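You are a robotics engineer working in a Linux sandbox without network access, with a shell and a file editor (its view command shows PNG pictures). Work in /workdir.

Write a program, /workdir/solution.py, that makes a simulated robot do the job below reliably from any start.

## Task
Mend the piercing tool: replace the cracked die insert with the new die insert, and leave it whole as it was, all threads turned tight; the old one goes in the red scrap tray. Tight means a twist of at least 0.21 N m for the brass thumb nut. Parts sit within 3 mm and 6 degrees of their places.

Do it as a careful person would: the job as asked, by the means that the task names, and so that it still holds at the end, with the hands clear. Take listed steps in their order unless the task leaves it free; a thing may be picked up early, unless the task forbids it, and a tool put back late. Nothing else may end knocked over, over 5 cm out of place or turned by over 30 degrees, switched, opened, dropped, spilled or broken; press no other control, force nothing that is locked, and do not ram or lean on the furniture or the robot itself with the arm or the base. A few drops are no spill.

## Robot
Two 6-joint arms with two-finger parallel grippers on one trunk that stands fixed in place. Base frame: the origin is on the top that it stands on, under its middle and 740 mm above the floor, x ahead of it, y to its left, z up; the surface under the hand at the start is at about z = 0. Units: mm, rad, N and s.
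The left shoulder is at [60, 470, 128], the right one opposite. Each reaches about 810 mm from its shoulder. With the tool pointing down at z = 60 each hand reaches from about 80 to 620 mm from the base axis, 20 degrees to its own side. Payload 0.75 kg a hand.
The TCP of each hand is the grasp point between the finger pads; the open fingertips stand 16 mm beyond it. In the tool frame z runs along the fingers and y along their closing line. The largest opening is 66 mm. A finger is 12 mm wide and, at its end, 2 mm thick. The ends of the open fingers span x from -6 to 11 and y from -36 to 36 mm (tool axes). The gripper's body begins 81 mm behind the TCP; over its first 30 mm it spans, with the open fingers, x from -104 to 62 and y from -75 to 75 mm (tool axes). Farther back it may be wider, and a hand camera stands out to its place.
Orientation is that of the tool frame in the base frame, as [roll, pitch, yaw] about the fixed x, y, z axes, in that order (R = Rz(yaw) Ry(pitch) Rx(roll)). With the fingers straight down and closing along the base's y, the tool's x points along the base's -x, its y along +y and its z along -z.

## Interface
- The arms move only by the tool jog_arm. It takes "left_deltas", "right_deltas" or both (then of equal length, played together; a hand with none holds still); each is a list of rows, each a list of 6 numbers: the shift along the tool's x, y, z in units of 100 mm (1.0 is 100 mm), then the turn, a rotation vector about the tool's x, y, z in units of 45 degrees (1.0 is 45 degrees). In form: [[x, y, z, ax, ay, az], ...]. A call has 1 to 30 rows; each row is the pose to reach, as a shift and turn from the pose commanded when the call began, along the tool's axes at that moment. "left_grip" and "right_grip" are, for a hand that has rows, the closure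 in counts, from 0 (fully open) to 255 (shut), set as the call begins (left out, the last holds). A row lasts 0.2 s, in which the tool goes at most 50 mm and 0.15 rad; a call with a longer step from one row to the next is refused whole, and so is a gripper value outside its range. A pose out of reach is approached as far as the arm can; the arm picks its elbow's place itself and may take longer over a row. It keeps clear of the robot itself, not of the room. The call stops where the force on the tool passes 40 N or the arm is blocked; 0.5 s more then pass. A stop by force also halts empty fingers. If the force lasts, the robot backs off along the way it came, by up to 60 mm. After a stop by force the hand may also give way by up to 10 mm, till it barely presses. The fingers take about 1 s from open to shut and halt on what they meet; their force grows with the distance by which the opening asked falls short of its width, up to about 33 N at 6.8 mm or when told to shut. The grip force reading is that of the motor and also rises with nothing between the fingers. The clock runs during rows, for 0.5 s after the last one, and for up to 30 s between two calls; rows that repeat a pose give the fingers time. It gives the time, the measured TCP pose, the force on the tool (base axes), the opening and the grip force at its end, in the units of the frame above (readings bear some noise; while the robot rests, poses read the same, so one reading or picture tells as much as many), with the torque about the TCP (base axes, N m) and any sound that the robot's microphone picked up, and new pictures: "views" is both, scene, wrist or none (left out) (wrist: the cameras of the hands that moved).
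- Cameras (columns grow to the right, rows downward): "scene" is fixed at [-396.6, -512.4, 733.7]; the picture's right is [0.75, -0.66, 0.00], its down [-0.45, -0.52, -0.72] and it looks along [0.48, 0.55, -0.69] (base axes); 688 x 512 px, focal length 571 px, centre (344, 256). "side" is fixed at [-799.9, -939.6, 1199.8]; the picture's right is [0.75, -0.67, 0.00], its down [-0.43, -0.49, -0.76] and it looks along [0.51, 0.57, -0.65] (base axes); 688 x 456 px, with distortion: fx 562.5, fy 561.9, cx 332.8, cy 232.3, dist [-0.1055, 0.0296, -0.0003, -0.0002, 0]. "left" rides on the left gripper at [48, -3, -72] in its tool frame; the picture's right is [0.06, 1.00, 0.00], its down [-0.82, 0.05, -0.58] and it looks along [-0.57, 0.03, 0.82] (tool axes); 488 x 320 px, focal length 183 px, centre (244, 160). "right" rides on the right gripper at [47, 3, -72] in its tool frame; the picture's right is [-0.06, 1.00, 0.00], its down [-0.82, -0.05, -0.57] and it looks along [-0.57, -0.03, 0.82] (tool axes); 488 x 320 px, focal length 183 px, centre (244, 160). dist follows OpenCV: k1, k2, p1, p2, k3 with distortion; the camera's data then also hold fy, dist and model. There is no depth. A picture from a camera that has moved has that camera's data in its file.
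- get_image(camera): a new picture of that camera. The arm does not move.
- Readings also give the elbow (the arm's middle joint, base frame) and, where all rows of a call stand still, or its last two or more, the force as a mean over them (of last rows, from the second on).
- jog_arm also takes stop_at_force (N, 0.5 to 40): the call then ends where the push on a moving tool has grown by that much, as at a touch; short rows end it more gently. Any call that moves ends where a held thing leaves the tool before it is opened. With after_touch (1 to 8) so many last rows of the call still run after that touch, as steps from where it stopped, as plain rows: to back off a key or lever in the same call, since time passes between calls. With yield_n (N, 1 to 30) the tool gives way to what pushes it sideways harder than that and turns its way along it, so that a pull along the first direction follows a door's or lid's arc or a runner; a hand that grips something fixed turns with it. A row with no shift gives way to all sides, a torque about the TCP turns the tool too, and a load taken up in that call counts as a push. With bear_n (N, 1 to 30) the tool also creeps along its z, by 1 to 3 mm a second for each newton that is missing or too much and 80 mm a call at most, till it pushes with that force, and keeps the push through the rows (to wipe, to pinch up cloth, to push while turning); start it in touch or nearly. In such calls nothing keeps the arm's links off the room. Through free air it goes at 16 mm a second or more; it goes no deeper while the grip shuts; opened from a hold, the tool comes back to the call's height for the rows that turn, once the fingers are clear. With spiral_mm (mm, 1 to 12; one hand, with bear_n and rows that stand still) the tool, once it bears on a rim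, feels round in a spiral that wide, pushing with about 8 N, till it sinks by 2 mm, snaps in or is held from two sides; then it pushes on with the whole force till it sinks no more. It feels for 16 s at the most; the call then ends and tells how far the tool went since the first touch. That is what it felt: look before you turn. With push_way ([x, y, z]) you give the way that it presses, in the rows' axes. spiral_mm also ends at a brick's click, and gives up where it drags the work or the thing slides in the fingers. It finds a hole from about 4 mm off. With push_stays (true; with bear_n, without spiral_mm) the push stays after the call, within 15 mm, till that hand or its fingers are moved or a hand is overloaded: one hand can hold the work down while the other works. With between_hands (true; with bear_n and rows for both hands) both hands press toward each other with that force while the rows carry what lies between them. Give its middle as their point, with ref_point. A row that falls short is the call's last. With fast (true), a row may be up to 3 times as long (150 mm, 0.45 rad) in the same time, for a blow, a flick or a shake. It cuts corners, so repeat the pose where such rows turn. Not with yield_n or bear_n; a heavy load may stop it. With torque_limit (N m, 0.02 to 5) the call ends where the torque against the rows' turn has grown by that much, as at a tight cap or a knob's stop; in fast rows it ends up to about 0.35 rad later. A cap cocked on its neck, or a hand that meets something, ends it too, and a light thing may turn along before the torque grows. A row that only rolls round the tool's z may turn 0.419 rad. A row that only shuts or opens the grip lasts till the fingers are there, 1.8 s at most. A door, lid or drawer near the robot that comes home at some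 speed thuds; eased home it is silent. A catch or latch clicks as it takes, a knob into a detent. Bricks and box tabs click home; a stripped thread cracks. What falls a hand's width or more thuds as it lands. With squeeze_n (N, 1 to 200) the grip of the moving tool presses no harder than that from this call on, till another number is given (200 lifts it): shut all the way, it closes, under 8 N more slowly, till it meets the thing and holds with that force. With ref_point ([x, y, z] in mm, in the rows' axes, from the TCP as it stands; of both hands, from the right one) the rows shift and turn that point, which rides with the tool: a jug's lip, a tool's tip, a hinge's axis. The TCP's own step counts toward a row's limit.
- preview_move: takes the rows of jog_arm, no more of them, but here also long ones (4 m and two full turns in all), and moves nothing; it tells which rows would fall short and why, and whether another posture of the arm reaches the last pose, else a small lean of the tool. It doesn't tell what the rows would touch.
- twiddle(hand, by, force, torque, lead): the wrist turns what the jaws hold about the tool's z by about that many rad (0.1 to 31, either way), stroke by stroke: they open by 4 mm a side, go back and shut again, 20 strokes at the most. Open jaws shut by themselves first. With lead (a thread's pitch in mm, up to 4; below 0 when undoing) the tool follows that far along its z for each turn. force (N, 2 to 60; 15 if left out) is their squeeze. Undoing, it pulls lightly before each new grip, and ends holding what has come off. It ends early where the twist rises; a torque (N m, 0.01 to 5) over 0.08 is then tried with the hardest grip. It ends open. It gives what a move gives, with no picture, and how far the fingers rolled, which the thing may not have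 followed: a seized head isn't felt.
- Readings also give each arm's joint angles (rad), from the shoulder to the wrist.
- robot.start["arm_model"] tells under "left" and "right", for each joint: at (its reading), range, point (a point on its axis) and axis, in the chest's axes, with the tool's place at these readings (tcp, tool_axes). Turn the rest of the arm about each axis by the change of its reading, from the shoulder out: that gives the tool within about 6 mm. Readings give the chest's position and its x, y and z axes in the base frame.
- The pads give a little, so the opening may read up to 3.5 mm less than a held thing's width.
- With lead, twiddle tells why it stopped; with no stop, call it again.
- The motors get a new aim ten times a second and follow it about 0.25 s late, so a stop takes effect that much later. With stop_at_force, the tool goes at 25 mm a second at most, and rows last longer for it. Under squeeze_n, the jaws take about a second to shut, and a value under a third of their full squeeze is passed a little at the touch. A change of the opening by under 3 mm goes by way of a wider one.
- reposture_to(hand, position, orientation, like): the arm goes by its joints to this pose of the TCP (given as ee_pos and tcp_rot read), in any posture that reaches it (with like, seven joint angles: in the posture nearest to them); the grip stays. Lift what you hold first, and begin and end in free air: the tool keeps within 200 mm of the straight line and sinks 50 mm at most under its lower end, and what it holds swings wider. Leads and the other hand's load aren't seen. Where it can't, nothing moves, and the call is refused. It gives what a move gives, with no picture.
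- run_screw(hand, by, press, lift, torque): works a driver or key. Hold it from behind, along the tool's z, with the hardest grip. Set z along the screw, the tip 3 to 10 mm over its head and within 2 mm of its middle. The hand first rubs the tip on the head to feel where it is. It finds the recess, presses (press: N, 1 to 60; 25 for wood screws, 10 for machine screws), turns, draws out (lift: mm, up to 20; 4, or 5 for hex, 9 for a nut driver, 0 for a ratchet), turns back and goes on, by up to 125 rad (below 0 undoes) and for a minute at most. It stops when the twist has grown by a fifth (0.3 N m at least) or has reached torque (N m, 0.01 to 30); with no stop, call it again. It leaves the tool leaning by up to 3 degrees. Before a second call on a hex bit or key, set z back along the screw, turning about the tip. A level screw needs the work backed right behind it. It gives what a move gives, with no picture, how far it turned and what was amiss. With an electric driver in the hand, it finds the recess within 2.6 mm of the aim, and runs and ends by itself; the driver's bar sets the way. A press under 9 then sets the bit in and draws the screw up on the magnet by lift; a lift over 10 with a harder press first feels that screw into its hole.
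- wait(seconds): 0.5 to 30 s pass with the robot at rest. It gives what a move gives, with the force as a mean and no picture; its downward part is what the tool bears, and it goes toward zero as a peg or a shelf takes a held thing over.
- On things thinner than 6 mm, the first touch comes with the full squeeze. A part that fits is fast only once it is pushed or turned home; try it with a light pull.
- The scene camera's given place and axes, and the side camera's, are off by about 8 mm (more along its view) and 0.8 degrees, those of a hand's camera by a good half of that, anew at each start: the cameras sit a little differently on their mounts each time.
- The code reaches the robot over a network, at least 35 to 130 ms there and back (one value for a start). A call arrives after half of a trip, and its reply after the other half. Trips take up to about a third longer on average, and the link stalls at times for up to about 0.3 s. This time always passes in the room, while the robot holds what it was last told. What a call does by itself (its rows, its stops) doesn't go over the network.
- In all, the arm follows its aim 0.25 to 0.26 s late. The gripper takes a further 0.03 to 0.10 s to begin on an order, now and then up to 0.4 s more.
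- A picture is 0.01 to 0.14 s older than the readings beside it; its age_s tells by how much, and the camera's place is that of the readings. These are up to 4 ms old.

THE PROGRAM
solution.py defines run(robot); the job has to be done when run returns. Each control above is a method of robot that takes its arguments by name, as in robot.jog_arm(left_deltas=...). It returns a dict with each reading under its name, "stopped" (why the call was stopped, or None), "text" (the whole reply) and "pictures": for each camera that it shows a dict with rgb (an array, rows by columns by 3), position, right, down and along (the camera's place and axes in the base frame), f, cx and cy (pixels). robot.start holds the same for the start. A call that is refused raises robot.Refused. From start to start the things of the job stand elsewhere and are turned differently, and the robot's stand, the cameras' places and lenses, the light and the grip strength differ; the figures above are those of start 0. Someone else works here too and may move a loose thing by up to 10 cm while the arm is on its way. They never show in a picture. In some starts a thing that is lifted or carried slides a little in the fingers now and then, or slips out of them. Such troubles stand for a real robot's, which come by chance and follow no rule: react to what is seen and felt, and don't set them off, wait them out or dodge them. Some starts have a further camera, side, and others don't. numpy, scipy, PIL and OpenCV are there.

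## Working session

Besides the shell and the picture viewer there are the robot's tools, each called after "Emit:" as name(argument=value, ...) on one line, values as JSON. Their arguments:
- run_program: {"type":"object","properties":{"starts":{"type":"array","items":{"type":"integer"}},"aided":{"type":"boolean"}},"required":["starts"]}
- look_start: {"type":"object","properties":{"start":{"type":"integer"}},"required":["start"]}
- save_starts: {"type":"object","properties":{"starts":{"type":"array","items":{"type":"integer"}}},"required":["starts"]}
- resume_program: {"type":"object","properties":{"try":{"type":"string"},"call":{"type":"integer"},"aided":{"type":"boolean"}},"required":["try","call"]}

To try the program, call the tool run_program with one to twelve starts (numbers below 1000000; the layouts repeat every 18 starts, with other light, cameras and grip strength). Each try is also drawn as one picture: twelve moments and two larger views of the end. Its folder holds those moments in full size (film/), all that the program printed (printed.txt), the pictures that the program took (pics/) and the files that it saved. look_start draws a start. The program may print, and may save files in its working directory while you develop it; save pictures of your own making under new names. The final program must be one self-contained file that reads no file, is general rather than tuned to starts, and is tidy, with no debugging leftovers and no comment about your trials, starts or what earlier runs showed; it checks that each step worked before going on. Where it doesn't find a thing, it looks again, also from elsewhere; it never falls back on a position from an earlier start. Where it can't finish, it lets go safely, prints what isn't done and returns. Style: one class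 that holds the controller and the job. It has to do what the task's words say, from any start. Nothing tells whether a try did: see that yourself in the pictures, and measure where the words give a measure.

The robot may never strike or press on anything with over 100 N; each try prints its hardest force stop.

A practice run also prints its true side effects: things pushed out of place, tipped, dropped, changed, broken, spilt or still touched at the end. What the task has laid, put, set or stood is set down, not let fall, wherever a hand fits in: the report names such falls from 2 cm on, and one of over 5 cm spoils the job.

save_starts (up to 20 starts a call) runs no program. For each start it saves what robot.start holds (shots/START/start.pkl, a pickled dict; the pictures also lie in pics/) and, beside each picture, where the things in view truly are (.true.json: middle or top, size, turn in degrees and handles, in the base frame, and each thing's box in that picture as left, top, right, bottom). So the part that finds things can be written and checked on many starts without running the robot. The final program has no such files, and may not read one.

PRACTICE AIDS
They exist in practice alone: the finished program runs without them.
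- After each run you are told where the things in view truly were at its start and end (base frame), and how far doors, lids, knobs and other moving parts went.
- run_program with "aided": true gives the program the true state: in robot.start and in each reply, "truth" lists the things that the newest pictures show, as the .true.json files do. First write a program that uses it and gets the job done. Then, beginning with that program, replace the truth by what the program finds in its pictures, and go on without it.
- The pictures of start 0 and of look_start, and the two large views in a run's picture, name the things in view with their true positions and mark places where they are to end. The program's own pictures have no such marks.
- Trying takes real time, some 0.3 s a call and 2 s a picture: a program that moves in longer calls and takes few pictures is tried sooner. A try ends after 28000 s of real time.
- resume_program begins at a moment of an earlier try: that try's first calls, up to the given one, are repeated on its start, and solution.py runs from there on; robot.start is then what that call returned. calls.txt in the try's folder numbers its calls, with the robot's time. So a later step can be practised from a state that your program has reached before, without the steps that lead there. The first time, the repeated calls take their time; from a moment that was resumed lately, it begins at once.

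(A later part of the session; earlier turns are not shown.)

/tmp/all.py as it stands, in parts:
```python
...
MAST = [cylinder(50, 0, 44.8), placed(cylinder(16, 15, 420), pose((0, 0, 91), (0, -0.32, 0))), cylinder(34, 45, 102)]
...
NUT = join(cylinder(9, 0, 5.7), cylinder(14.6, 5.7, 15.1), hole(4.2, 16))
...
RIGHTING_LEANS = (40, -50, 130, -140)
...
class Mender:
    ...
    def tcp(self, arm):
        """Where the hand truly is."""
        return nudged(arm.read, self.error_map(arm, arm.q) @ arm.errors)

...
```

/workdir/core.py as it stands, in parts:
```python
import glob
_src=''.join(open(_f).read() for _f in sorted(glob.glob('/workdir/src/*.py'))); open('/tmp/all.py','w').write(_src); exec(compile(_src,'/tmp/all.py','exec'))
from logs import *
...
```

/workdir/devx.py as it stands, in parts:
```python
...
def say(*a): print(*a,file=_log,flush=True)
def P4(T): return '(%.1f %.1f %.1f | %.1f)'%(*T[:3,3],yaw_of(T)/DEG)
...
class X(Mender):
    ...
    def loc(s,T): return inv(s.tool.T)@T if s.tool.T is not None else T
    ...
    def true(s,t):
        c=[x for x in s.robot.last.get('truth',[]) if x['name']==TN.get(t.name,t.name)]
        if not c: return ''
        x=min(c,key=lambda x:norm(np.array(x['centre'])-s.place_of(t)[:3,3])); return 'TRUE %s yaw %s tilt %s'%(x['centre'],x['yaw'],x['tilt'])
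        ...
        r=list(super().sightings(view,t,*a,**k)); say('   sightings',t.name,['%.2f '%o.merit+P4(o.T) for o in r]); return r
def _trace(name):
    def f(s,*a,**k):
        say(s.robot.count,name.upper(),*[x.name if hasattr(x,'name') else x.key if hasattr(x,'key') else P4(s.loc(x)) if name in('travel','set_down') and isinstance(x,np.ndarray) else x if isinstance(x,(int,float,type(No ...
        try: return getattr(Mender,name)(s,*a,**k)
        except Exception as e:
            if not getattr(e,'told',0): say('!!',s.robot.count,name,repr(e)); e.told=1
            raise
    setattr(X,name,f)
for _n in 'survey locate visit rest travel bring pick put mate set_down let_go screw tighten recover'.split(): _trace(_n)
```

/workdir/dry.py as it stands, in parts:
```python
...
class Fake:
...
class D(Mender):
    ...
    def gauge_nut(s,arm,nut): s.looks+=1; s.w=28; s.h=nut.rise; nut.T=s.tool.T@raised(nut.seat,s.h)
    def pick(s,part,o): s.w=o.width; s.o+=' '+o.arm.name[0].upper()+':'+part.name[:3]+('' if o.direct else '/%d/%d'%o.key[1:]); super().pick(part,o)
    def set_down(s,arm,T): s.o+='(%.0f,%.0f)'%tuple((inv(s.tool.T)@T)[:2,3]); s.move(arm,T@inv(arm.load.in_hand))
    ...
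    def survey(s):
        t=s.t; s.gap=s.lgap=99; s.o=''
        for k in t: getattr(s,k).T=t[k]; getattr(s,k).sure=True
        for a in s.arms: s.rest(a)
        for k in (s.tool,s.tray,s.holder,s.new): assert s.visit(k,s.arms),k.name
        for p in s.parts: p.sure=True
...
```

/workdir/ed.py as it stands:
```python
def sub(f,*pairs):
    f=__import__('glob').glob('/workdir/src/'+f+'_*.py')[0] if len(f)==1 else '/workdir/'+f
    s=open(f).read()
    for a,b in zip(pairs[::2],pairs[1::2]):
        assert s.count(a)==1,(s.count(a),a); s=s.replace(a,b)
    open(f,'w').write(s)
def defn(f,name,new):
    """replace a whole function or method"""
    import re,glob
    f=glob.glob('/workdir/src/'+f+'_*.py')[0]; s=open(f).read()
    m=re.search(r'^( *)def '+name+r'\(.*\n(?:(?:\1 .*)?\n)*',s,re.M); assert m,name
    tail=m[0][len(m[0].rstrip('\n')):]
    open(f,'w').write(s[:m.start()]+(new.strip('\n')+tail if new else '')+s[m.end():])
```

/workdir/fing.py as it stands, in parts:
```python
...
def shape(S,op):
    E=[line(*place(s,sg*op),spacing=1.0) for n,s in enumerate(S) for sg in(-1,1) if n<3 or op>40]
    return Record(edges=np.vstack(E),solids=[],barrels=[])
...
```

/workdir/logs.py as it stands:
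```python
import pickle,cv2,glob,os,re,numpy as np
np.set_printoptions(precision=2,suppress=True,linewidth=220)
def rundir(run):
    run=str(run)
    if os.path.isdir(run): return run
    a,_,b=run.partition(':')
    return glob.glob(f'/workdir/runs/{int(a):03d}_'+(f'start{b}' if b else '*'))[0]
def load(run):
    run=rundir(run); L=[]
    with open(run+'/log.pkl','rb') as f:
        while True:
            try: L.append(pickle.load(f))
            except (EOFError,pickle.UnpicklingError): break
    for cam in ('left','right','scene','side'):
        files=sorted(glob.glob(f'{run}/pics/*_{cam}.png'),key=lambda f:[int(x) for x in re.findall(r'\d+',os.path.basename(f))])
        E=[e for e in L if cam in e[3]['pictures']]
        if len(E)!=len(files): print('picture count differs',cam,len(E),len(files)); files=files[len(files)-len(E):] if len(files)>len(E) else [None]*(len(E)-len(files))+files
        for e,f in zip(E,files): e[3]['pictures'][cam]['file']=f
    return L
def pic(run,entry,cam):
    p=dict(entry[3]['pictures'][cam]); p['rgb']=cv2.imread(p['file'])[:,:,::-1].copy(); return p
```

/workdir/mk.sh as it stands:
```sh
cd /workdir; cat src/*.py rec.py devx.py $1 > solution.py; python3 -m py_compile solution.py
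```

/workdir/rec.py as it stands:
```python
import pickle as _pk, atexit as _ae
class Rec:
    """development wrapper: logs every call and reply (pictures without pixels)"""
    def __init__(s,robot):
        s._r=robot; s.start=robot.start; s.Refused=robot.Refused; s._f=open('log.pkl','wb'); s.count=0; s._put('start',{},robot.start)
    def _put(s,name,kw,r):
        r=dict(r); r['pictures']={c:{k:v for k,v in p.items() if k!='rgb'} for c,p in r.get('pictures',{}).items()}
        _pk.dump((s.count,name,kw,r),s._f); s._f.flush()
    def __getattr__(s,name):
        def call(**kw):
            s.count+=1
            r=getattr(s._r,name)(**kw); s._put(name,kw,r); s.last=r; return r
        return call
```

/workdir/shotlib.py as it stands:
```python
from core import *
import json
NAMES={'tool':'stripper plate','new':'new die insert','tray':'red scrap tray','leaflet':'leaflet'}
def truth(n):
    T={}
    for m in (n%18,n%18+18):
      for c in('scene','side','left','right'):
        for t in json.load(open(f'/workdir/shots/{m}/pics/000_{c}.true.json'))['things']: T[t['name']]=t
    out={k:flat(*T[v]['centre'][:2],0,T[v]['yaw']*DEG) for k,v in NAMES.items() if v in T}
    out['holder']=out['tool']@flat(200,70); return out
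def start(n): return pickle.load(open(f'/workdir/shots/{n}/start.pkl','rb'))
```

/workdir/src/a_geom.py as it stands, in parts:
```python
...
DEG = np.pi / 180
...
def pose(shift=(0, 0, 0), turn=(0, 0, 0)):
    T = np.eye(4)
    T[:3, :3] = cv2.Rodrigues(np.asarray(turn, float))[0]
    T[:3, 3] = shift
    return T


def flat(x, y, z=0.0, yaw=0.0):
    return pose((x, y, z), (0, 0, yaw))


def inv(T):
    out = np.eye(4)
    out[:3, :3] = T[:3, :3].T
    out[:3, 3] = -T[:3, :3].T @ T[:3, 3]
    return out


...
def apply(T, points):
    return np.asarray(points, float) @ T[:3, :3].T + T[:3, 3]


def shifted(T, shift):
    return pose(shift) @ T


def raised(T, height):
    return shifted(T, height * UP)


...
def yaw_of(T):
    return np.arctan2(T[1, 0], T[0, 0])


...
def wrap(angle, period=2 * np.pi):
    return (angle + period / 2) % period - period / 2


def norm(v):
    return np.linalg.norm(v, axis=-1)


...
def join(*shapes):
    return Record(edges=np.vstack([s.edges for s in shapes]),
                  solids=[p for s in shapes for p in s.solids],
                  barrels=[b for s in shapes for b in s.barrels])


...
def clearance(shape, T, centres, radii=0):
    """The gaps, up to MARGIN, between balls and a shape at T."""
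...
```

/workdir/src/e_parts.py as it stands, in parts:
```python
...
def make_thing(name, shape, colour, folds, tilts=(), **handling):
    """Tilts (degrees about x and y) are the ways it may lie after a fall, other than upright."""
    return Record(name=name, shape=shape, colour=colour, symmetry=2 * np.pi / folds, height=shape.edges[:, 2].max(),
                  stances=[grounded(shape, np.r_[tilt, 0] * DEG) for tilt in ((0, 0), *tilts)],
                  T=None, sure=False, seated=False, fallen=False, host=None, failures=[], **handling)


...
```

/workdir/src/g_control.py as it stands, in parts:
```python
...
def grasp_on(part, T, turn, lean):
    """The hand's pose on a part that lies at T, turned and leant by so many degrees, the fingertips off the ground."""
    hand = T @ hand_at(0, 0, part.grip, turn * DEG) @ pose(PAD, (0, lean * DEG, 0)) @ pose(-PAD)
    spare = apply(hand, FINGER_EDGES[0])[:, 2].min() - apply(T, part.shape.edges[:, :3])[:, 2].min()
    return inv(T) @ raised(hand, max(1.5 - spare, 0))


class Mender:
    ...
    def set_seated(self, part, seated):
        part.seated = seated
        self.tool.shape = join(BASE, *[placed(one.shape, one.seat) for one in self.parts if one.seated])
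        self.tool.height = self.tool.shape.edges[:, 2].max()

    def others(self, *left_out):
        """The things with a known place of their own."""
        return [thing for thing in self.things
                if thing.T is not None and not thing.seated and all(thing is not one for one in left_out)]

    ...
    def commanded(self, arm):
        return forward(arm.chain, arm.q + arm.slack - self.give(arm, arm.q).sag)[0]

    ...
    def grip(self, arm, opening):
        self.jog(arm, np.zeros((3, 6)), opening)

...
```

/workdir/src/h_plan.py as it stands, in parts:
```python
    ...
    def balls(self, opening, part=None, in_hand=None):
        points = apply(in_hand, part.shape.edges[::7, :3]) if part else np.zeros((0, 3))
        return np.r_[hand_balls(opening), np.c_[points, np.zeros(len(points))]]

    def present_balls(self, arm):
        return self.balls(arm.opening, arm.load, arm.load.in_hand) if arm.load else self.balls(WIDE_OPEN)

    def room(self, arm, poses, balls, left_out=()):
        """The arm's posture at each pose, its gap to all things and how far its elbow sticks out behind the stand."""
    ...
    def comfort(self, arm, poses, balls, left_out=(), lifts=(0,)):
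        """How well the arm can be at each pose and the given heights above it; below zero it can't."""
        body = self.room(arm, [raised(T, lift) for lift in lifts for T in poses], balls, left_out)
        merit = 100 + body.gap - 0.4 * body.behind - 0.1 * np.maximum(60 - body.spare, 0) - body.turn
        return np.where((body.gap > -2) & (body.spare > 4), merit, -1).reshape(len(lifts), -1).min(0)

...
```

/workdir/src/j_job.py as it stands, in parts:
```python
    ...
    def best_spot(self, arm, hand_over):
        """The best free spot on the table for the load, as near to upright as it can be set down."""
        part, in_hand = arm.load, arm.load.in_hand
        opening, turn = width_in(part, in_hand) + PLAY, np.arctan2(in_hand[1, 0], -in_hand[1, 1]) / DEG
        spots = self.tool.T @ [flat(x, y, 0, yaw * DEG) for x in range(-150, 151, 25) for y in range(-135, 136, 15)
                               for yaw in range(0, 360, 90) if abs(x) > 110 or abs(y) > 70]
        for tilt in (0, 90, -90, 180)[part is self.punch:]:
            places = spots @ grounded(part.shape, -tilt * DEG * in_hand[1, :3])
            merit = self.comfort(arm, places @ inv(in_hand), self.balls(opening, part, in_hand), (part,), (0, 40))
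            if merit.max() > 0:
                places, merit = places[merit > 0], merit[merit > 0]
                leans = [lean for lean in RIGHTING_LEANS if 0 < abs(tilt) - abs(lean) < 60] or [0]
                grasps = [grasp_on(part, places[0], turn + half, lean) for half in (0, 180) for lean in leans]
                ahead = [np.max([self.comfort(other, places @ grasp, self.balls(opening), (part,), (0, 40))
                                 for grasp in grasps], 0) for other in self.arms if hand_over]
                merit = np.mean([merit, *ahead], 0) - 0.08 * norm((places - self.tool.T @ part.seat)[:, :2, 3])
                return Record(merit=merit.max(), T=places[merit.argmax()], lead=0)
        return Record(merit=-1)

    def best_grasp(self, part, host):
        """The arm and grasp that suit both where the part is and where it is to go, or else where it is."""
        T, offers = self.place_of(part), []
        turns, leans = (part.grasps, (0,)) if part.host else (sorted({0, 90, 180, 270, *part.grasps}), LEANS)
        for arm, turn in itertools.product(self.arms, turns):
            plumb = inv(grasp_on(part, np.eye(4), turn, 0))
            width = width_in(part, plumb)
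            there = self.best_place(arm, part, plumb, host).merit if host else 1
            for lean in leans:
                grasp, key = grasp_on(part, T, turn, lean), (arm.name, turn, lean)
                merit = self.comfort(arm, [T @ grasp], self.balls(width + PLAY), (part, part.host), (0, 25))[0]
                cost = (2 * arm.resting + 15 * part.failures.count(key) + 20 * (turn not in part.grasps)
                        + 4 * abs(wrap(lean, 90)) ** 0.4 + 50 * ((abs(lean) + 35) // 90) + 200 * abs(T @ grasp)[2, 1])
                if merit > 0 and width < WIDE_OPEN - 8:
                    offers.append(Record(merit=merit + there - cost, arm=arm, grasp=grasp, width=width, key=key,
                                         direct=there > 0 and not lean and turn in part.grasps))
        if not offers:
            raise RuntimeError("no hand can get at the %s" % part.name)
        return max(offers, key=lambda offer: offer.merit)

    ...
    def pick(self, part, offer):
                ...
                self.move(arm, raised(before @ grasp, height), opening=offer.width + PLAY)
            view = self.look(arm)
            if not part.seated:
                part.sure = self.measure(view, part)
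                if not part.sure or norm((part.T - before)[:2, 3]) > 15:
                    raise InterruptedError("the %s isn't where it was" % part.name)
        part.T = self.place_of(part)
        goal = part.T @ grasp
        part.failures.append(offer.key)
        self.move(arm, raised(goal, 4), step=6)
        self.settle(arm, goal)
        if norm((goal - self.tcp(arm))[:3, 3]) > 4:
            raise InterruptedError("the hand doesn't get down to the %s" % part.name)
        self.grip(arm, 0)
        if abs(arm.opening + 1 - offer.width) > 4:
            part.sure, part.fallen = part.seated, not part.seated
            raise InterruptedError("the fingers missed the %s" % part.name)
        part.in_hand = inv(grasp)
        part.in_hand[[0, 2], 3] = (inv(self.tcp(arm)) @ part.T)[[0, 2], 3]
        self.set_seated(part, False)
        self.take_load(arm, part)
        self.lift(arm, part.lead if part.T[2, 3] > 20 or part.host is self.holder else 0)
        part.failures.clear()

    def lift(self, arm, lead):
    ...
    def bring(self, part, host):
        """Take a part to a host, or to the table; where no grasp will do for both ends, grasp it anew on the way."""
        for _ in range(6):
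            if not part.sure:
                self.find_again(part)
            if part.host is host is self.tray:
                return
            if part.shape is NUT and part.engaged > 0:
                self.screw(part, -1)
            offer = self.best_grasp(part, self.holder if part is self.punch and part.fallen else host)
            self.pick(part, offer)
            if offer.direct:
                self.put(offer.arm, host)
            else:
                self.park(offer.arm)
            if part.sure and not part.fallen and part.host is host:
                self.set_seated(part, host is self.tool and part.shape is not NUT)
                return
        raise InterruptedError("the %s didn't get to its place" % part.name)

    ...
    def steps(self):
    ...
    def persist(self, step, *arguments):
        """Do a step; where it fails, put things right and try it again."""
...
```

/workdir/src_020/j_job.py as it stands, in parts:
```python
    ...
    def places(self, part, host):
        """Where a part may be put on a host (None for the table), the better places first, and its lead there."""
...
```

```bash
cd /workdir; export OMP_NUM_THREADS=1; mkdir -p /tmp/old && cp core.py logs.py mont.py shotlib.py dry.py /tmp/old/ && cd /tmp/old && sed -i 's#/workdir/src/#/workdir/src_020/#; s#/tmp/all.py#/tmp/allold.py#g' core.py && sed -i 's/s.w=o.width/s.w=part.width/' dry.py && python3 dry.py 0 1 3 4 7 9
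```

```text
 0 calls 417 rows 3584 looks 118 gap 16 7 elb 486 518 17s R:pun L:fir(-75,90) R:sec(150,-45) R:str(25,105) L:cra(-240,0) R:new/0/15(125,60) R:new R:str L:fir R:sec R:pun
 1 calls 508 rows 3665 looks 134 gap 9 19 elb 517 491 15s L:pun L:fir(-50,-120) L:sec(100,90) L:str(25,-135) R:cra(-240,-0) L:new L:str L:fir L:sec L:pun
 3 calls 409 rows 3561 looks 118 gap 14 9 elb 492 491 20s R:pun L:fir(-75,90) R:sec(150,-45) R:str(50,120) L:cra(-240,0) R:new/180/15(125,45) R:new R:str L:fir R:sec R:pun
 4 calls 409 rows 3515 looks 118 gap 13 3 elb 486 492 16s R:pun L:fir(-125,90) R:sec(150,-45) R:str(50,120) L:cra(-240,0) R:new/0/30(-75,105) L:new L:str L:fir R:sec R:pun
 7 calls 405 rows 3559 looks 113 gap 14 8 elb 486 515 17s R:pun L:fir(-100,105) R:sec(150,-45) R:str(150,-120) L:cra(-240,0) R:new R:str L:fir R:sec R:pun
 9 calls 397 rows 3382 looks 113 gap 14 6 elb 484 493 14s R:pun L:fir(-125,-90) R:sec(150,-60) R:str(75,105) L:cra(-280,0) R:new R:str R:fir R:sec R:pun
```

```bash
cd /workdir; export OMP_NUM_THREADS=1; cat > dry2.py <<'E'
from dry import *
def job2(n):
    r=Fake(n); m=r.m=D(r); r.cmd={a.name:m.commanded(a) for a in m.arms}; m.t=truth(n); t0=time.time(); rng=np.random.default_rng(n)
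    if 'leaflet' not in m.t: m.t['leaflet']=flat(-190,5,0,95*DEG) if n%18==1 else flat(-202,42,0,101*DEG)
    m.survey()
    for part,k,host in ((m.punch,1,m.holder),(m.nuts[0],2,None),(m.nuts[1],1,None),(m.new,3,None)):
        m.set_seated(part,False); part.host=None; part.engaged=0; part.fallen=True
        while True:
            T=m.tool.T@flat(*rng.uniform(-1,1,2)*(170,130),0,rng.uniform(0,7))@part.stances[k]; P=apply(T,part.shape.edges[:,:3])
            if min(clearance(s,t,P).min() for s,t in [(o.shape,o.T) for o in m.others(part)]+[(join(*MAST),np.eye(4))])>2: break
        part.T=T; m.o+='\n     at(%.0f,%.0f)'%tuple((inv(m.tool.T)@T)[:2,3])
        try: m.bring(part,host)
        except (RuntimeError,InterruptedError,AssertionError) as e:
            m.o+=' !!'+repr(e)[:80]
            for a in m.arms: a.load=None
            part.T=flat(600,600)
            if isinstance(e,AssertionError): break
    return '%2d calls %d gap %.0f %.0f elb %.0f %.0f %.0fs'%(n,r.calls,m.gap,m.lgap,*r.elb.values(),time.time()-t0)+m.o
N=[int(a) for a in sys.argv[1:]] or range(18)
for o in (Pool(2).imap if len(N)>1 else map)(job2,N): print(o)
E
python3 dry2.py 0 1 2 5 9 16 17 13
```

```text
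 0 calls 94 gap 11 1 elb 486 485 15s
     at(-188,79) R:pun/180/-50
     at(148,82) R:fir/0/180(-50,105) L:fir/210/130(-155,-112) L:fir/0/-50(-150,-90)
     at(118,-114) R:sec/180/-50(150,-90)
     at(-105,87) L:new/270/40(-25,120)
 1 calls 89 gap 14 4 elb 506 481 16s
     at(176,-53) L:pun/180/-90(-50,-66) L:pun/180/-50
     at(-161,66) R:fir/270/-140(-125,-128) R:fir/270/-50(-100,-90)
     at(-8,-98) R:sec/0/90(-25,-82) L:sec/180/-50(0,-90)
     at(-146,45) !!RuntimeError('no hand can get at the new die insert')
 2 calls 115 gap 7 3 elb 484 513 20s
     at(-148,48) R:pun/0/90(74,120) R:pun/180/-50
     at(-106,-116) L:fir/180/-140(-125,8) L:fir/180/-50(-100,75)
     at(45,130) R:sec/180/-90(83,120) R:sec/180/-50(-100,135)
     at(-43,-88) R:new/90/-90(59,120) R:new/90/-50(-100,135)
 5 calls 91 gap -1 -1 elb 484 491 16s
     at(125,91) R:pun/0/90(74,105) R:pun/180/-50
     at(-73,-116) L:fir/210/-140(117,-65) R:fir/180/-50(-150,-105)
     at(-39,-121) !!RuntimeError('no hand can get at the second thumb nut')
     at(-22,132) R:new/90/-90(159,-120) R:new/90/-50(-150,-105)
 9 calls 79 gap -1 -1 elb 484 511 14s
     at(137,-35) R:pun/180/-50
     at(94,56) R:fir/300/130(158,-55) R:fir/90/-50(-150,-105)
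     at(115,107) R:sec/0/90(133,105) R:sec/180/-50(-150,-120)
     at(-173,93) !!RuntimeError('no hand can get at the new die insert')
16 calls 155 gap 5 5 elb 480 467 26s
     at(99,-59) L:pun/180/-90(76,-75) L:pun/180/-50
     at(-117,50) R:fir/0/-140(-8,-120) L:fir/0/-50(-75,-105)
     at(-128,-24) R:sec/180/-90(-158,45) R:sec/180/-90(-158,45) R:sec/180/-90(-158,45) R:sec/180/-90(-158,45) R:sec/180/-90(-158,45) R:sec/180/-90(-158,45) !!InterruptedError("the second thumb nut didn't get to its place")
     at(98,-84) L:new/90/-90(116,-90) L:new/90/-50(125,-90)
17 calls 103 gap 0 -8 elb 484 487 17s
     at(-23,-84) R:pun/150/-75(97,60) R:pun/180/-50
     at(-165,-64) L:fir/150/-140(-155,-143) L:fir/0/40(-50,105)
     at(-149,133) L:sec/180/-50(-150,-105)
     at(-149,14) L:new/270/90(-134,105) R:new/90/-50(-150,-105)
13 calls 113 gap -1 -1 elb 484 484 16s
     at(105,106) R:pun/0/90(74,105) R:pun/180/-50
     at(-81,-110) R:fir/90/195(-75,105) R:fir/90/-140(-125,-8) L:fir/90/-50(-150,-105)
     at(31,-130) L:sec/180/-90(-125,128) L:sec/180/-50(-100,135)
     at(170,-48) R:new/90/-50(-150,-105)
```

```bash
cd /workdir; export OMP_NUM_THREADS=1; cat > e3.py <<'E'
from ed import *
sub('j','for y in range(-135, 136, 15)','for y in range(-195, 196, 15)',
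'''                cost = (2 * arm.resting + 15 * part.failures.count(key) + 20 * (turn not in part.grasps)
                        + 4 * abs(wrap(lean, 90)) ** 0.4 + 50 * ((abs(lean) + 35) // 90) + 200 * abs(T @ grasp)[2, 1])
''','''                cost = (2 * arm.resting + 15 * part.tried.count(key) + 20 * (turn not in part.grasps)
                        + 4 * abs(wrap(lean, 90)) ** 0.4 + 200 * abs(T @ grasp)[2, 1]
                        + (32 + 15 * len(part.tried)) * ((abs(lean) + 35) // 90))
''','part.failures.append','part.tried.append','        part.failures.clear()\n','',
'''                self.set_seated(part, host is self.tool and part.shape is not NUT)
''','''                self.set_seated(part, host is self.tool and part.shape is not NUT)
                part.tried.clear()
''')
sub('e','failures=[]','tried=[]')
sub('devx.py','def _trace(name):','''    tf=open('traces.pkl','wb')
    def traces(s,view,t,near):
        t0=_time.process_time(); r=sorted(super().traces(view,t,near),key=lambda f:-f.merit)
        say('   traces',s.robot.count,t.name,'f%.0f %.0fs'%(view.f,_time.process_time()-t0),['%.2f %d '%(o.merit,o.support)+'%s t%.0f'%(apply(o.T,(0,0,t.height/2)).round(),np.arccos(o.T[2,2])/DEG) for o in r[:4]])
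        _pk.dump(dict(n=s.robot.count,view=dict(image=view.image.astype('f2'),f=view.f,centre=view.centre,T=view.T,size=view.size,masked=view.masked,field=view.field),near=near,part=t.name,close=t.T is not None,
            others=[(o.name,o.T,o.sure) for o in s.others(t)],seated=[p.name for p in s.parts if p.seated]),s.tf); s.tf.flush(); return r
    def recognise(s,view,t):
        r=super().recognise(view,t); say('       recognise',t.name,r,apply(t.T,(0,0,t.height/2)),'yaw %.0f tilt %.0f'%(yaw_of(t.T)/DEG,np.arccos(np.clip(t.T[2,2],-1,1))/DEG),s.true(t)); return r
def _trace(name):''','tighten recover','tighten recover park')
E
python3 e3.py; cat > drop.py <<'E'
class Y(X):
    drop=False
    def travel(s,arm,goal):
        if not (s.drop and arm.load): return super().travel(arm,goal)
        s.drop=False; a=s.tcp(arm); u=s.rng.choice([0,s.rng.uniform(0,.5),s.rng.uniform(.3,1),s.rng.uniform(.5,1)]); lean=s.rng.choice([0,0,-.5,-.7]) if u>.3 else 0
        T=shifted(a,u*(goal-a)[:3,3]*(1,1,0)); T[2,3]=max(a[2,3],goal[2,3],112)+12*(lean!=0); T2=T@pose(turn=(0,lean,0))
        if s.comfort(arm,[T2],s.present_balls(arm))[0]>112: T=T2
        elif s.comfort(arm,[T],s.present_balls(arm))[0]<105: T=goal
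        super().travel(arm,T); say('!! DROP',arm.load.name,'%.2f %.1f'%(u,lean),P4(s.loc(T)))
        s.grip(arm,66); s.grip(arm,0); s.grip(arm,0)
    def work(s):
        s.rng=np.random.default_rng(int(abs(s.robot.start['left_ee_pos'][0]*1000+s.robot.start['right_ee_pos'][1]*10)))
        for step in list(s.steps())[:7]:
            s.drop=len(step)>2
            try: s.persist(*step[1:]); say('!! OK',step[0],s.true(step[2]) if len(step)>2 else '')
            except Exception as e:
                say('!! FAIL',step[0],repr(e),_tb.format_exc() if not isinstance(e,RuntimeError) else '')
                if len(step)<3 or step[2] in (s.plate,s.old) or any(a.load for a in s.arms): return
                step[2].T=flat(900,900)
def run(robot):
    Y(Rec(robot)).work()
E
sed -i 's/step\[2\] in (s.plate,s.old)/step[2] is s.plate or step[2] is s.old/' drop.py; ./mk.sh drop.py; python3 dry2.py 16 17
```

```text
16 calls 158 gap 5 1 elb 480 467 24s
     at(99,-59) L:pun/180/-90(76,-75) L:pun/180/-50
     at(-117,50) R:fir/0/-140(-8,-120) L:fir/0/-50(-75,-105)
     at(-128,-24) R:sec/180/-90(-158,45) R:sec/0/90(-158,45) R:sec/180/-105(-158,45) R:sec/180/-75(-158,45) R:sec/180/-90(-158,45) R:sec/0/75(-158,45) !!InterruptedError("the second thumb nut didn't get to its place")
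     at(98,-84) L:new/90/-90(116,-90) L:new/90/-50(125,-90)
17 calls 103 gap 0 -8 elb 484 487 17s
     at(-23,-84) R:pun/150/-75(97,60) R:pun/180/-50
     at(-165,-64) L:fir/150/-140(-155,-143) L:fir/0/40(-50,105)
     at(-149,133) L:sec/180/-50(-150,-105)
     at(-149,14) L:new/270/90(-134,105) R:new/90/-50(-150,-105)
```

```bash
cd /workdir; export OMP_NUM_THREADS=1; cat > t33.py <<'E'
import dry,sys
from dry import *
old=D.best_grasp
def bg(s,part,host):
    o=old(s,part,host)
    if part is s.nuts[1]:
        print(o.key,o.merit,len(part.tried),part.T[:3].round(2).tolist())
        for a in s.arms:
            for t in (0,180):
                for l in (40,-50):
                    P=part.T@grasp_on(part,part.T,t,l); b=s.room(a,[P,raised(P,25),raised(P,40)],s.balls(43),(part,)); print('   ',a.name,t,l,b.gap,b.spare,b.behind)
        if len(part.tried)>0: sys.exit()
    return o
D.best_grasp=bg; sys.argv=['','16']
exec(open('dry2.py').read())
E
python3 t33.py
```

```text
('right', 180, -90) 65.92960983090944 0 [[0.0, -0.62, 0.78, 393.71], [0.0, 0.78, 0.62, -127.82], [-1.0, 0.0, 0.0, 14.58]]
    left 0 40 [-2.31 -1.43  2.19] [-72.06 -73.28 -74.46] [0. 0. 0.]
    left 0 -50 [-186.95 -161.95 -146.95] [-777.63 -777.63 -777.63] [0. 0. 0.]
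    left 180 40 [-158.83 -133.83 -118.83] [-703.67 -703.67 -703.67] [0. 0. 0.]
    left 180 -50 [-1.5  -1.5   8.25] [-72.12 -74.34 -76.11] [0. 0. 0.]
    right 0 40 [-2.31 -1.43  2.19] [-56.61 -54.39 -52.94] [0. 0. 0.]
    right 0 -50 [-186.95 -161.95 -146.95] [-777.63 -777.63 -777.63] [0. 0. 0.]
    right 180 40 [-158.83 -133.83 -118.83] [-703.67 -703.67 -703.67] [0. 0. 0.]
    right 180 -50 [-1.5  -1.5   8.03] [-19.83 -22.24 -24.16] [0. 0. 0.]
('right', 0, 90) 62.723098240843015 1 [[-0.0, -1.0, 0.0, 324.93], [0.0, 0.0, 1.0, -157.86], [-1.0, -0.0, 0.0, 14.69]]
    left 0 40 [-15.93   5.03   5.03] [67.67 67.67 67.67] [0. 0. 0.]
    left 0 -50 [-186.85 -161.85 -146.85] [-777.63 -777.63 -777.63] [0. 0. 0.]
    left 180 40 [-158.72 -133.72 -118.72] [-703.67 -703.67 -703.67] [0. 0. 0.]
    left 180 -50 [-2.09  3.01  5.04] [54.58 51.84 49.67] [0. 0. 0.]
    right 0 40 [-15.93  -7.83  -6.79] [25.96 21.25 18.24] [0. 0. 0.]
    right 0 -50 [-186.85 -161.85 -146.85] [-777.63 -777.63 -777.63] [0. 0. 0.]
    right 180 40 [-158.72 -133.72 -118.72] [-703.67 -703.67 -703.67] [0. 0. 0.]
    right 180 -50 [-2.09 -0.09  0.41] [42.48 37.14 33.77] [0. 0. 0.]
```

```bash
cd /workdir; export OMP_NUM_THREADS=1; python3 - <<'E'
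from ed import *
sub('j','''                leans = [lean for lean in RIGHTING_LEANS if 0 < abs(tilt) - abs(lean) < 60] or [0]
                grasps = [grasp_on(part, places[0], turn + half, lean) for half in (0, 180) for lean in leans]
                ahead = [np.max([self.comfort(other, places @ grasp, self.balls(opening), (part,), (0, 40))
                                 for grasp in grasps], 0) for other in self.arms if hand_over]
                merit = np.mean([merit, *ahead], 0) - 0.08 * norm((places - self.tool.T @ part.seat)[:, :2, 3])
''','''                if hand_over:
                    leans = [lean for lean in RIGHTING_LEANS if 0 < abs(tilt) - abs(lean) < 60] or [0]
                    grasps = [grasp_on(part, places[0], turn + half, lean) for half in (0, 180) for lean in leans]
                    ahead = np.max([[self.comfort(one, places @ grasp, self.balls(opening), (part,), (0, 40))
                                     for one in self.arms] for grasp in grasps], 0)
                    merit = (merit + (ahead.max(0) if tilt else ahead.min(0))) / 2
                merit -= 0.08 * norm((places - self.tool.T @ part.seat)[:, :2, 3])
''')
E
python3 dry2.py 16 5; ./mk.sh drop.py
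```

```text
16 calls 113 gap 14 6 elb 467 467 17s
     at(99,-59) L:pun/180/-90(126,-150) L:pun/0/40
     at(-117,50) R:fir/0/-140(-8,-120) L:fir/0/-50(25,-135)
     at(-128,-24) R:sec/180/-90(-142,-135) R:sec/180/-50(-25,-135)
     at(98,-84) L:new/90/-90(116,-90) L:new/90/-50(125,-75)
 5 calls 89 gap -1 -1 elb 484 491 17s
     at(125,91) R:pun/0/90(100,-141) R:pun/0/40
     at(-73,-116) L:fir/210/-140(95,-187) R:fir/180/-50(-150,-105)
     at(-39,-121) !!RuntimeError('no hand can get at the second thumb nut')
     at(-22,132) R:new/90/-90(100,-81) R:new/90/-50(-150,-105)
```

Emit:
run_program(starts=[47,48,50,55,56,59,63,71], aided=true)

```text
start 47: the program ran to its end; ended at 1098 s after 444 calls; force stops 1, the hardest at 40 N; side effects: none; picture: runs/021_start47/film.png
truly, at the start (base frame, mm): new die insert middle [216.0, -300.0, 9.0], turned 139.0 degrees; stripper plate middle [180.0, 0.0, 53.0], turned -90.0 degrees; piercing punch middle [180.0, 0.0, 68.0], turned -90.0 degrees; spacer bush middle [180.0, -55.0, 36.0], turned -90.0 degrees; brass thumb nut middle [180.0, 55.0, 67.0], turned -90.0 degrees; brass thumb nut middle [180.0, -55.0, 67.0], turned -90.0 degrees; cracked die insert middle [180.0, 0.0, 34.0], turned -90.0 degrees; scrap tray top [180.0, 260.0, 4.0], turned -90.0 degrees; leaflet middle [399.0, 28.0, 133.0], turned -101.0 degrees; red scrap tray middle [180.0, 260.0, 15.0], turned -90.0 degrees
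truly, at the end (base frame, mm): new die insert middle [216.0, -300.0, 9.0], turned 139.0 degrees; stripper plate middle [53.0, -26.0, 6.0], turned -103.0 degrees; piercing punch middle [251.0, -199.0, 30.0], turned 60.0 degrees; spacer bush middle [180.0, 55.0, 36.0], turned -90.0 degrees; spacer bush middle [180.0, -55.0, 36.0], turned -90.0 degrees; brass thumb nut middle [96.0, 193.0, 8.0], turned -164.0 degrees; brass thumb nut middle [105.0, 101.0, 8.0], turned 3.0 degrees; cracked die insert middle [180.0, 0.0, 34.0], turned -90.0 degrees; scrap tray top [180.0, 260.0, 4.0], turned -90.0 degrees; red scrap tray middle [180.0, 260.0, 15.0], turned -90.0 degrees; leaflet middle [407.0, 28.0, 133.0], turned -99.0 degrees
Trying again: the punch slipped out of the fingers.
Trying again: the first thumb nut slipped out of the fingers.
Trying again: the hand doesn't get down to the first thumb nut.
Trying again: the hand doesn't get down to the first thumb nut.
Trying again: the second thumb nut slipped out of the fingers.
Trying again: the right arm was stopped: stopped in row 5 (right hand): the force on the tool passed its limit at 40 N (the readings are from after the stop); the commanded pose is now the measured one.
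Trying again: the stripper plate slipped out of the fingers.
Trying again: the hand doesn't get down to the stripper plate.
Trying again: the hand doesn't get down to the stripper plate.
Trying again: row 1 steps farther than a row can; nothing moved.
Trying again: row 1 steps farther than a row can; nothing moved.
Trying again: row 1 steps farther than a row can; nothing moved.
Trying again: row 1 steps farther than a row can; nothing moved.
Trying again: row 1 steps farther than a row can; nothing moved.

start 48: the program ran to its end; ended at 1959 s after 541 calls; force stops 0; side effects: stripper is still touched; picture: runs/021_start48/film.png
truly, at the start (base frame, mm): new die insert middle [-1.0, -207.0, 9.0], turned -2.0 degrees; stripper plate middle [130.0, 0.0, 53.0], turned -90.0 degrees; piercing punch middle [130.0, 0.0, 68.0], turned -90.0 degrees; spacer bush middle [130.0, 55.0, 36.0], turned -90.0 degrees; spacer bush middle [130.0, -55.0, 36.0], turned -90.0 degrees; brass thumb nut middle [130.0, 55.0, 67.0], turned -90.0 degrees; brass thumb nut middle [130.0, -55.0, 67.0], turned -90.0 degrees; cracked die insert middle [130.0, 0.0, 34.0], turned -90.0 degrees; scrap tray top [130.0, 260.0, 4.0], turned -90.0 degrees; leaflet middle [360.0, -47.0, 133.0], turned -98.0 degrees; red scrap tray middle [130.0, 260.0, 15.0], turned -90.0 degrees
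truly, at the end (base frame, mm): new die insert middle [-1.0, -207.0, 9.0], turned -2.0 degrees; stripper plate middle [50.0, -28.0, 18.0], turned -107.0 degrees; piercing punch middle [201.0, -200.0, 30.0], turned -91.0 degrees; spacer bush middle [130.0, 55.0, 36.0], turned -90.0 degrees; spacer bush middle [130.0, -55.0, 36.0], turned -90.0 degrees; brass thumb nut middle [184.0, 104.0, 8.0], turned -19.0 degrees; brass thumb nut middle [220.0, 2.0, 8.0], turned 22.0 degrees; cracked die insert middle [130.0, 0.0, 34.0], turned -90.0 degrees; scrap tray top [130.0, 260.0, 4.0], turned -90.0 degrees; red scrap tray middle [130.0, 260.0, 15.0], turned -90.0 degrees; leaflet middle [360.0, -47.0, 133.0], turned -98.0 degrees
Trying again: the punch slipped out of the fingers.
Trying again: the first thumb nut slipped out of the fingers.
Trying again: the first thumb nut slipped out of the fingers.
Trying again: the second thumb nut slipped out of the fingers.
Trying again: the second thumb nut isn't where it was.
Trying again: the stripper plate slipped out of the fingers.
Trying again: the stripper plate isn't where it was.
Trying again: the stripper plate isn't where it was.

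start 50: the program ran to its end; ended at 1535 s after 486 calls; force stops 5, the hardest at 43 N; side effects: none; picture: runs/021_start50/film.png
truly, at the start (base frame, mm): new die insert middle [41.0, -150.0, 9.0], turned -122.0 degrees; stripper plate middle [180.0, 0.0, 53.0], turned -90.0 degrees; piercing punch middle [180.0, 0.0, 68.0], turned -90.0 degrees; spacer bush middle [180.0, 55.0, 36.0], turned -90.0 degrees; spacer bush middle [180.0, -55.0, 36.0], turned -90.0 degrees; brass thumb nut middle [180.0, 55.0, 67.0], turned -90.0 degrees; brass thumb nut middle [180.0, -55.0, 67.0], turned -90.0 degrees; cracked die insert middle [180.0, 0.0, 34.0], turned -90.0 degrees; scrap tray top [180.0, 260.0, 4.0], turned -90.0 degrees; leaflet middle [428.0, -112.0, 133.0], turned -77.0 degrees; red scrap tray middle [180.0, 260.0, 15.0], turned -90.0 degrees
truly, at the end (base frame, mm): 
Trying again: the punch slipped out of the fingers.
Trying again: the first thumb nut slipped out of the fingers.
Trying again: the second thumb nut slipped out of the fingers.
Trying again: the left arm was stopped: stopped in row 4 (left hand): the force on the tool passed its limit at 43 N (the readings are from after the stop); the commanded pose is now the measured one.
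Trying again: the left arm was stopped: stopped in row 8 (left hand): the force on the tool passed its limit at 40 N (the readings are from after the stop); the commanded pose is now the measured one.
Trying again: the left arm was stopped: stopped in row 4 (left hand): the force on the tool passed its limit at 40 N (the readings are from after the stop); the commanded pose is now the measured one.
Trying again: the left arm was stopped: stopped in row 4 (left hand): the force on the tool passed its limit at 40 N (the readings are from after the stop); the commanded pose is now the measured one.
Trying again: the hand doesn't get down to the second thumb nut.
Trying again: the stripper plate slipped out of the fingers.

start 55: the program ran to its end; ended at 1447 s after 484 calls; force stops 9, the hardest at 47 N; side effects: none; picture: runs/021_start55/film.png
truly, at the start (base frame, mm): new die insert middle [217.0, 155.0, 9.0], turned -34.0 degrees; stripper plate middle [120.0, 50.0, 53.0], turned 90.0 degrees; piercing punch middle [120.0, 50.0, 68.0], turned 90.0 degrees; spacer bush middle [120.0, -5.0, 36.0], turned 90.0 degrees; spacer bush middle [120.0, 105.0, 36.0], turned 90.0 degrees; brass thumb nut middle [120.0, -5.0, 67.0], turned 90.0 degrees; brass thumb nut middle [120.0, 105.0, 67.0], turned 90.0 degrees; cracked die insert middle [120.0, 50.0, 34.0], turned 90.0 degrees; scrap tray top [120.0, -210.0, 4.0], turned 90.0 degrees; red scrap tray middle [120.0, -210.0, 15.0], turned 90.0 degrees
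truly, at the end (base frame, mm): 
Trying again: the punch slipped out of the fingers.
Trying again: the left arm was stopped: stopped in row 14 (left hand): the force on the tool passed its limit at 40 N (the readings are from after the stop); the commanded pose is now the measured one.
Trying again: the first thumb nut slipped out of the fingers.
Trying again: the second thumb nut slipped out of the fingers.
Trying again: the left arm was stopped: stopped in row 4 (left hand): the force on the tool passed its limit at 40 N (the readings are from after the stop); the commanded pose is now the measured one.
Trying again: the left arm was stopped: stopped in row 3 (left hand): the force on the tool passed its limit at 41 N (the readings are from after the stop); the commanded pose is now the measured one.
Trying again: the left arm was stopped: stopped in row 5 (left hand): the force on the tool passed its limit at 47 N (the readings are from after the stop); the commanded pose is now the measured one.
Trying again: the left arm was stopped: stopped in row 4 (left hand): the force on the tool passed its limit at 47 N (the readings are from after the stop); the commanded pose is now the measured one.
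Trying again: the left arm was stopped: stopped in row 4 (left hand): the force on the tool passed its limit at 46 N (the readings are from after the stop); the commanded pose is now the measured one.
Trying again: the left arm was stopped: stopped in row 5 (left hand): the force on the tool passed its limit at 46 N (the readings are from after the stop); the commanded pose is now the measured one.
Trying again: the fingers missed the second thumb nut.
Trying again: the stripper plate slipped out of the fingers.

start 56: the program ran to its end; ended at 1762 s after 629 calls; force stops 0; side effects: insert cracked was dropped, not set down; picture: runs/021_start56/film.png
truly, at the start (base frame, mm): new die insert middle [96.0, -181.0, 9.0], turned 156.0 degrees; stripper plate middle [180.0, -50.0, 53.0], turned -90.0 degrees; piercing punch middle [180.0, -50.0, 68.0], turned -90.0 degrees; spacer bush middle [180.0, 5.0, 36.0], turned -90.0 degrees; spacer bush middle [180.0, -105.0, 36.0], turned -90.0 degrees; brass thumb nut middle [180.0, 5.0, 67.0], turned -90.0 degrees; brass thumb nut middle [180.0, -105.0, 67.0], turned -90.0 degrees; cracked die insert middle [180.0, -50.0, 34.0], turned -90.0 degrees; scrap tray top [180.0, 210.0, 4.0], turned -90.0 degrees; leaflet middle [436.0, -137.0, 133.0], turned -106.0 degrees; red scrap tray middle [180.0, 210.0, 15.0], turned -90.0 degrees
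truly, at the end (base frame, mm): new die insert middle [180.0, -50.0, 34.0], turned 90.0 degrees; stripper plate middle [297.0, 75.0, 6.0], turned 0.0 degrees; piercing punch middle [250.0, -251.0, 30.0], turned 152.0 degrees; spacer bush middle [180.0, 5.0, 36.0], turned -90.0 degrees; spacer bush middle [180.0, -105.0, 36.0], turned -90.0 degrees; brass thumb nut middle [242.0, -22.0, 8.0], turned 24.0 degrees; brass thumb nut middle [271.0, -24.0, 8.0], turned -113.0 degrees; cracked die insert middle [181.0, 203.0, 13.0], turned -91.0 degrees; scrap tray top [180.0, 210.0, 4.0], turned -90.0 degrees; leaflet middle [436.0, -137.0, 133.0], turned -106.0 degrees; red scrap tray middle [180.0, 210.0, 15.0], turned -90.0 degrees
Trying again: the punch slipped out of the fingers.
Trying again: the punch didn't get to its place.
Trying again: the first thumb nut slipped out of the fingers.
Trying again: the first thumb nut isn't where it was.
Trying again: the first thumb nut isn't where it was.
Trying again: the first thumb nut slipped out of the fingers.
Trying again: the first thumb nut isn't where it was.
Trying again: the hand doesn't get down to the first thumb nut.
Trying again: the first thumb nut isn't where it was.
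Trying again: the first thumb nut isn't where it was.
Trying again: the second thumb nut slipped out of the fingers.
Trying again: the stripper plate slipped out of the fingers.
Trying again: the cracked die insert slipped out of the fingers.
Trying again: the new die insert slipped out of the fingers.

start 59: the program ran to its end; ended at 1754 s after 545 calls; force stops 1, the hardest at 40 N; side effects: none; picture: runs/021_start59/film.png
truly, at the start (base frame, mm): new die insert middle [40.0, -213.0, 9.0], turned -140.0 degrees; stripper plate middle [180.0, -50.0, 53.0], turned -90.0 degrees; piercing punch middle [180.0, -50.0, 68.0], turned -90.0 degrees; spacer bush middle [180.0, 5.0, 36.0], turned -90.0 degrees; spacer bush middle [180.0, -105.0, 36.0], turned -90.0 degrees; brass thumb nut middle [180.0, 5.0, 67.0], turned -90.0 degrees; brass thumb nut middle [180.0, -105.0, 67.0], turned -90.0 degrees; cracked die insert middle [180.0, -50.0, 34.0], turned -90.0 degrees; scrap tray top [180.0, 210.0, 4.0], turned -90.0 degrees; leaflet middle [440.0, -84.0, 133.0], turned -85.0 degrees; red scrap tray middle [180.0, 210.0, 15.0], turned -90.0 degrees
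truly, at the end (base frame, mm): new die insert middle [180.0, -50.0, 34.0], turned -90.0 degrees; stripper plate middle [268.0, 74.0, 6.0], turned 90.0 degrees; piercing punch middle [313.0, 65.0, 11.0], turned -169.0 degrees; spacer bush middle [180.0, 5.0, 36.0], turned -90.0 degrees; spacer bush middle [180.0, -105.0, 36.0], turned -90.0 degrees; brass thumb nut middle [77.0, 99.0, 8.0], turned 69.0 degrees; brass thumb nut middle [165.0, -199.0, 8.0], turned -141.0 degrees; cracked die insert middle [180.0, 229.0, 13.0], turned 135.0 degrees; scrap tray top [180.0, 209.0, 4.0], turned -90.0 degrees; leaflet middle [440.0, -84.0, 133.0], turned -85.0 degrees; red scrap tray middle [180.0, 209.0, 15.0], turned -90.0 degrees
Trying again: the punch slipped out of the fingers.
Trying again: the first thumb nut slipped out of the fingers.
Trying again: the right arm was stopped: stopped in row 7 (right hand): the force on the tool passed its limit at 40 N (the readings are from after the stop); the commanded pose is now the measured one.
Trying again: the first thumb nut slipped out of the fingers.
Trying again: the second thumb nut slipped out of the fingers.
Trying again: the stripper plate slipped out of the fingers.
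Trying again: the cracked die insert slipped out of the fingers.
Trying again: the new die insert slipped out of the fingers.

start 63: the program ran to its end; ended at 1469 s after 476 calls; force stops 6, the hardest at 55 N; side effects: none; picture: runs/021_start63/film.png
truly, at the start (base frame, mm): new die insert middle [82.0, -107.0, 9.0], turned 96.0 degrees; stripper plate middle [180.0, -50.0, 53.0], turned -90.0 degrees; piercing punch middle [180.0, -50.0, 68.0], turned -90.0 degrees; spacer bush middle [180.0, 5.0, 36.0], turned -90.0 degrees; spacer bush middle [180.0, -105.0, 36.0], turned -90.0 degrees; brass thumb nut middle [180.0, 5.0, 67.0], turned -90.0 degrees; brass thumb nut middle [180.0, -105.0, 67.0], turned -90.0 degrees; cracked die insert middle [180.0, -50.0, 34.0], turned -90.0 degrees; scrap tray top [180.0, 210.0, 4.0], turned -90.0 degrees; leaflet middle [426.0, -94.0, 133.0], turned -74.0 degrees; red scrap tray middle [180.0, 210.0, 15.0], turned -90.0 degrees
truly, at the end (base frame, mm): new die insert middle [80.0, -109.0, 9.0], turned 101.0 degrees; stripper plate middle [89.0, 75.0, 6.0], turned 0.0 degrees; piercing punch middle [251.0, -249.0, 30.0], turned -61.0 degrees; spacer bush middle [180.0, 5.0, 36.0], turned -93.0 degrees; spacer bush middle [180.0, -105.0, 36.0], turned -91.0 degrees; brass thumb nut middle [298.0, -13.0, 8.0], turned -54.0 degrees; brass thumb nut middle [152.0, -197.0, 8.0], turned -71.0 degrees; cracked die insert middle [176.0, -13.0, 57.0], turned -71.0 degrees; scrap tray top [180.0, 210.0, 4.0], turned -90.0 degrees; leaflet middle [434.0, -92.0, 133.0], turned -76.0 degrees; red scrap tray middle [180.0, 210.0, 15.0], turned -90.0 degrees
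Trying again: the punch slipped out of the fingers.
Trying again: the first thumb nut slipped out of the fingers.
Trying again: the right arm was stopped: stopped in row 5 (right hand): the force on the tool passed its limit at 42 N (the readings are from after the stop); the commanded pose is now the measured one.
Trying again: the second thumb nut slipped out of the fingers.
Trying again: the second thumb nut isn't where it was.
Trying again: the hand doesn't get down to the second thumb nut.
Trying again: the right arm was stopped: stopped in row 6 (right hand): the force on the tool passed its limit at 55 N (the readings are from after the stop); the commanded pose is now the measured one.
Trying again: the right arm was stopped: stopped in row 6 (right hand): the force on the tool passed its limit at 40 N (the readings are from after the stop); the commanded pose is now the measured one.
Trying again: the left arm was stopped: stopped in row 8 (left hand): the force on the tool passed its limit at 40 N (the readings are from after the stop); the commanded pose is now the measured one.
Trying again: the right arm was stopped: stopped in row 7 (right hand): the force on the tool passed its limit at 40 N (the readings are from after the stop); the commanded pose is now the measured one.
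Trying again: the left arm was stopped: stopped in row 3 (left hand): the force on the tool passed its limit at 40 N (the readings are from after the stop); the commanded pose is now the measured one.
Trying again: the stripper plate slipped out of the fingers.
Trying again: the stripper plate isn't where it was.
Trying again: the cracked die insert slipped out of the fingers.

start 71: the program ran to its end; ended at 1481 s after 552 calls; force stops 6, the hardest at 40 N; side effects: insert cracked is still touched; picture: runs/021_start71/film.png
truly, at the start (base frame, mm): new die insert middle [50.0, -152.0, 9.0], turned -175.0 degrees; stripper plate middle [180.0, -50.0, 53.0], turned -90.0 degrees; piercing punch middle [180.0, -50.0, 68.0], turned -90.0 degrees; spacer bush middle [180.0, -105.0, 36.0], turned -90.0 degrees; brass thumb nut middle [180.0, 5.0, 67.0], turned -90.0 degrees; brass thumb nut middle [180.0, -105.0, 67.0], turned -90.0 degrees; cracked die insert middle [180.0, -50.0, 34.0], turned -90.0 degrees; scrap tray top [180.0, 210.0, 4.0], turned -90.0 degrees; leaflet middle [454.0, -92.0, 133.0], turned -80.0 degrees; red scrap tray middle [180.0, 210.0, 15.0], turned -90.0 degrees
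truly, at the end (base frame, mm): new die insert middle [50.0, -152.0, 9.0], turned -175.0 degrees; stripper plate middle [299.0, -75.0, 6.0], turned -90.0 degrees; piercing punch middle [251.0, -249.0, 30.0], turned -180.0 degrees; spacer bush middle [180.0, 5.0, 36.0], turned -90.0 degrees; spacer bush middle [180.0, -105.0, 36.0], turned -90.0 degrees; brass thumb nut middle [256.0, 70.0, 8.0], turned 117.0 degrees; brass thumb nut middle [165.0, -197.0, 8.0], turned 60.0 degrees; cracked die insert middle [84.0, -37.0, 104.0], turned -49.0 degrees; scrap tray top [180.0, 210.0, 4.0], turned -90.0 degrees; red scrap tray middle [180.0, 210.0, 15.0], turned -90.0 degrees; leaflet middle [454.0, -92.0, 133.0], turned -80.0 degrees
Trying again: the punch slipped out of the fingers.
Trying again: the first thumb nut slipped out of the fingers.
Trying again: the second thumb nut slipped out of the fingers.
Trying again: the stripper plate slipped out of the fingers.
Trying again: the cracked die insert slipped out of the fingers.
Trying again: the cracked die insert isn't where it was.
Trying again: the left arm was stopped: stopped in row 7 (left hand): the force on the tool passed its limit at 40 N (the readings are from after the stop); the commanded pose is now the measured one.
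Trying again: the left arm was stopped: stopped in row 5 (left hand): the force on the tool passed its limit at 40 N (the readings are from after the stop); the commanded pose is now the measured one.
Trying again: the left arm was stopped: stopped in row 4 (left hand): the force on the tool passed its limit at 40 N (the readings are from after the stop); the commanded pose is now the measured one.
Trying again: the left arm was stopped: stopped in row 6 (left hand): the force on the tool passed its limit at 40 N (the readings are from after the stop); the commanded pose is now the measured one.
Trying again: the left arm was stopped: stopped in row 4 (left hand): the force on the tool passed its limit at 40 N (the readings are from after the stop); the commanded pose is now the measured one.
Trying again: the left arm was stopped: stopped in row 4 (left hand): the force on the tool passed its limit at 40 N (the readings are from after the stop); the commanded pose is now the measured one.
```

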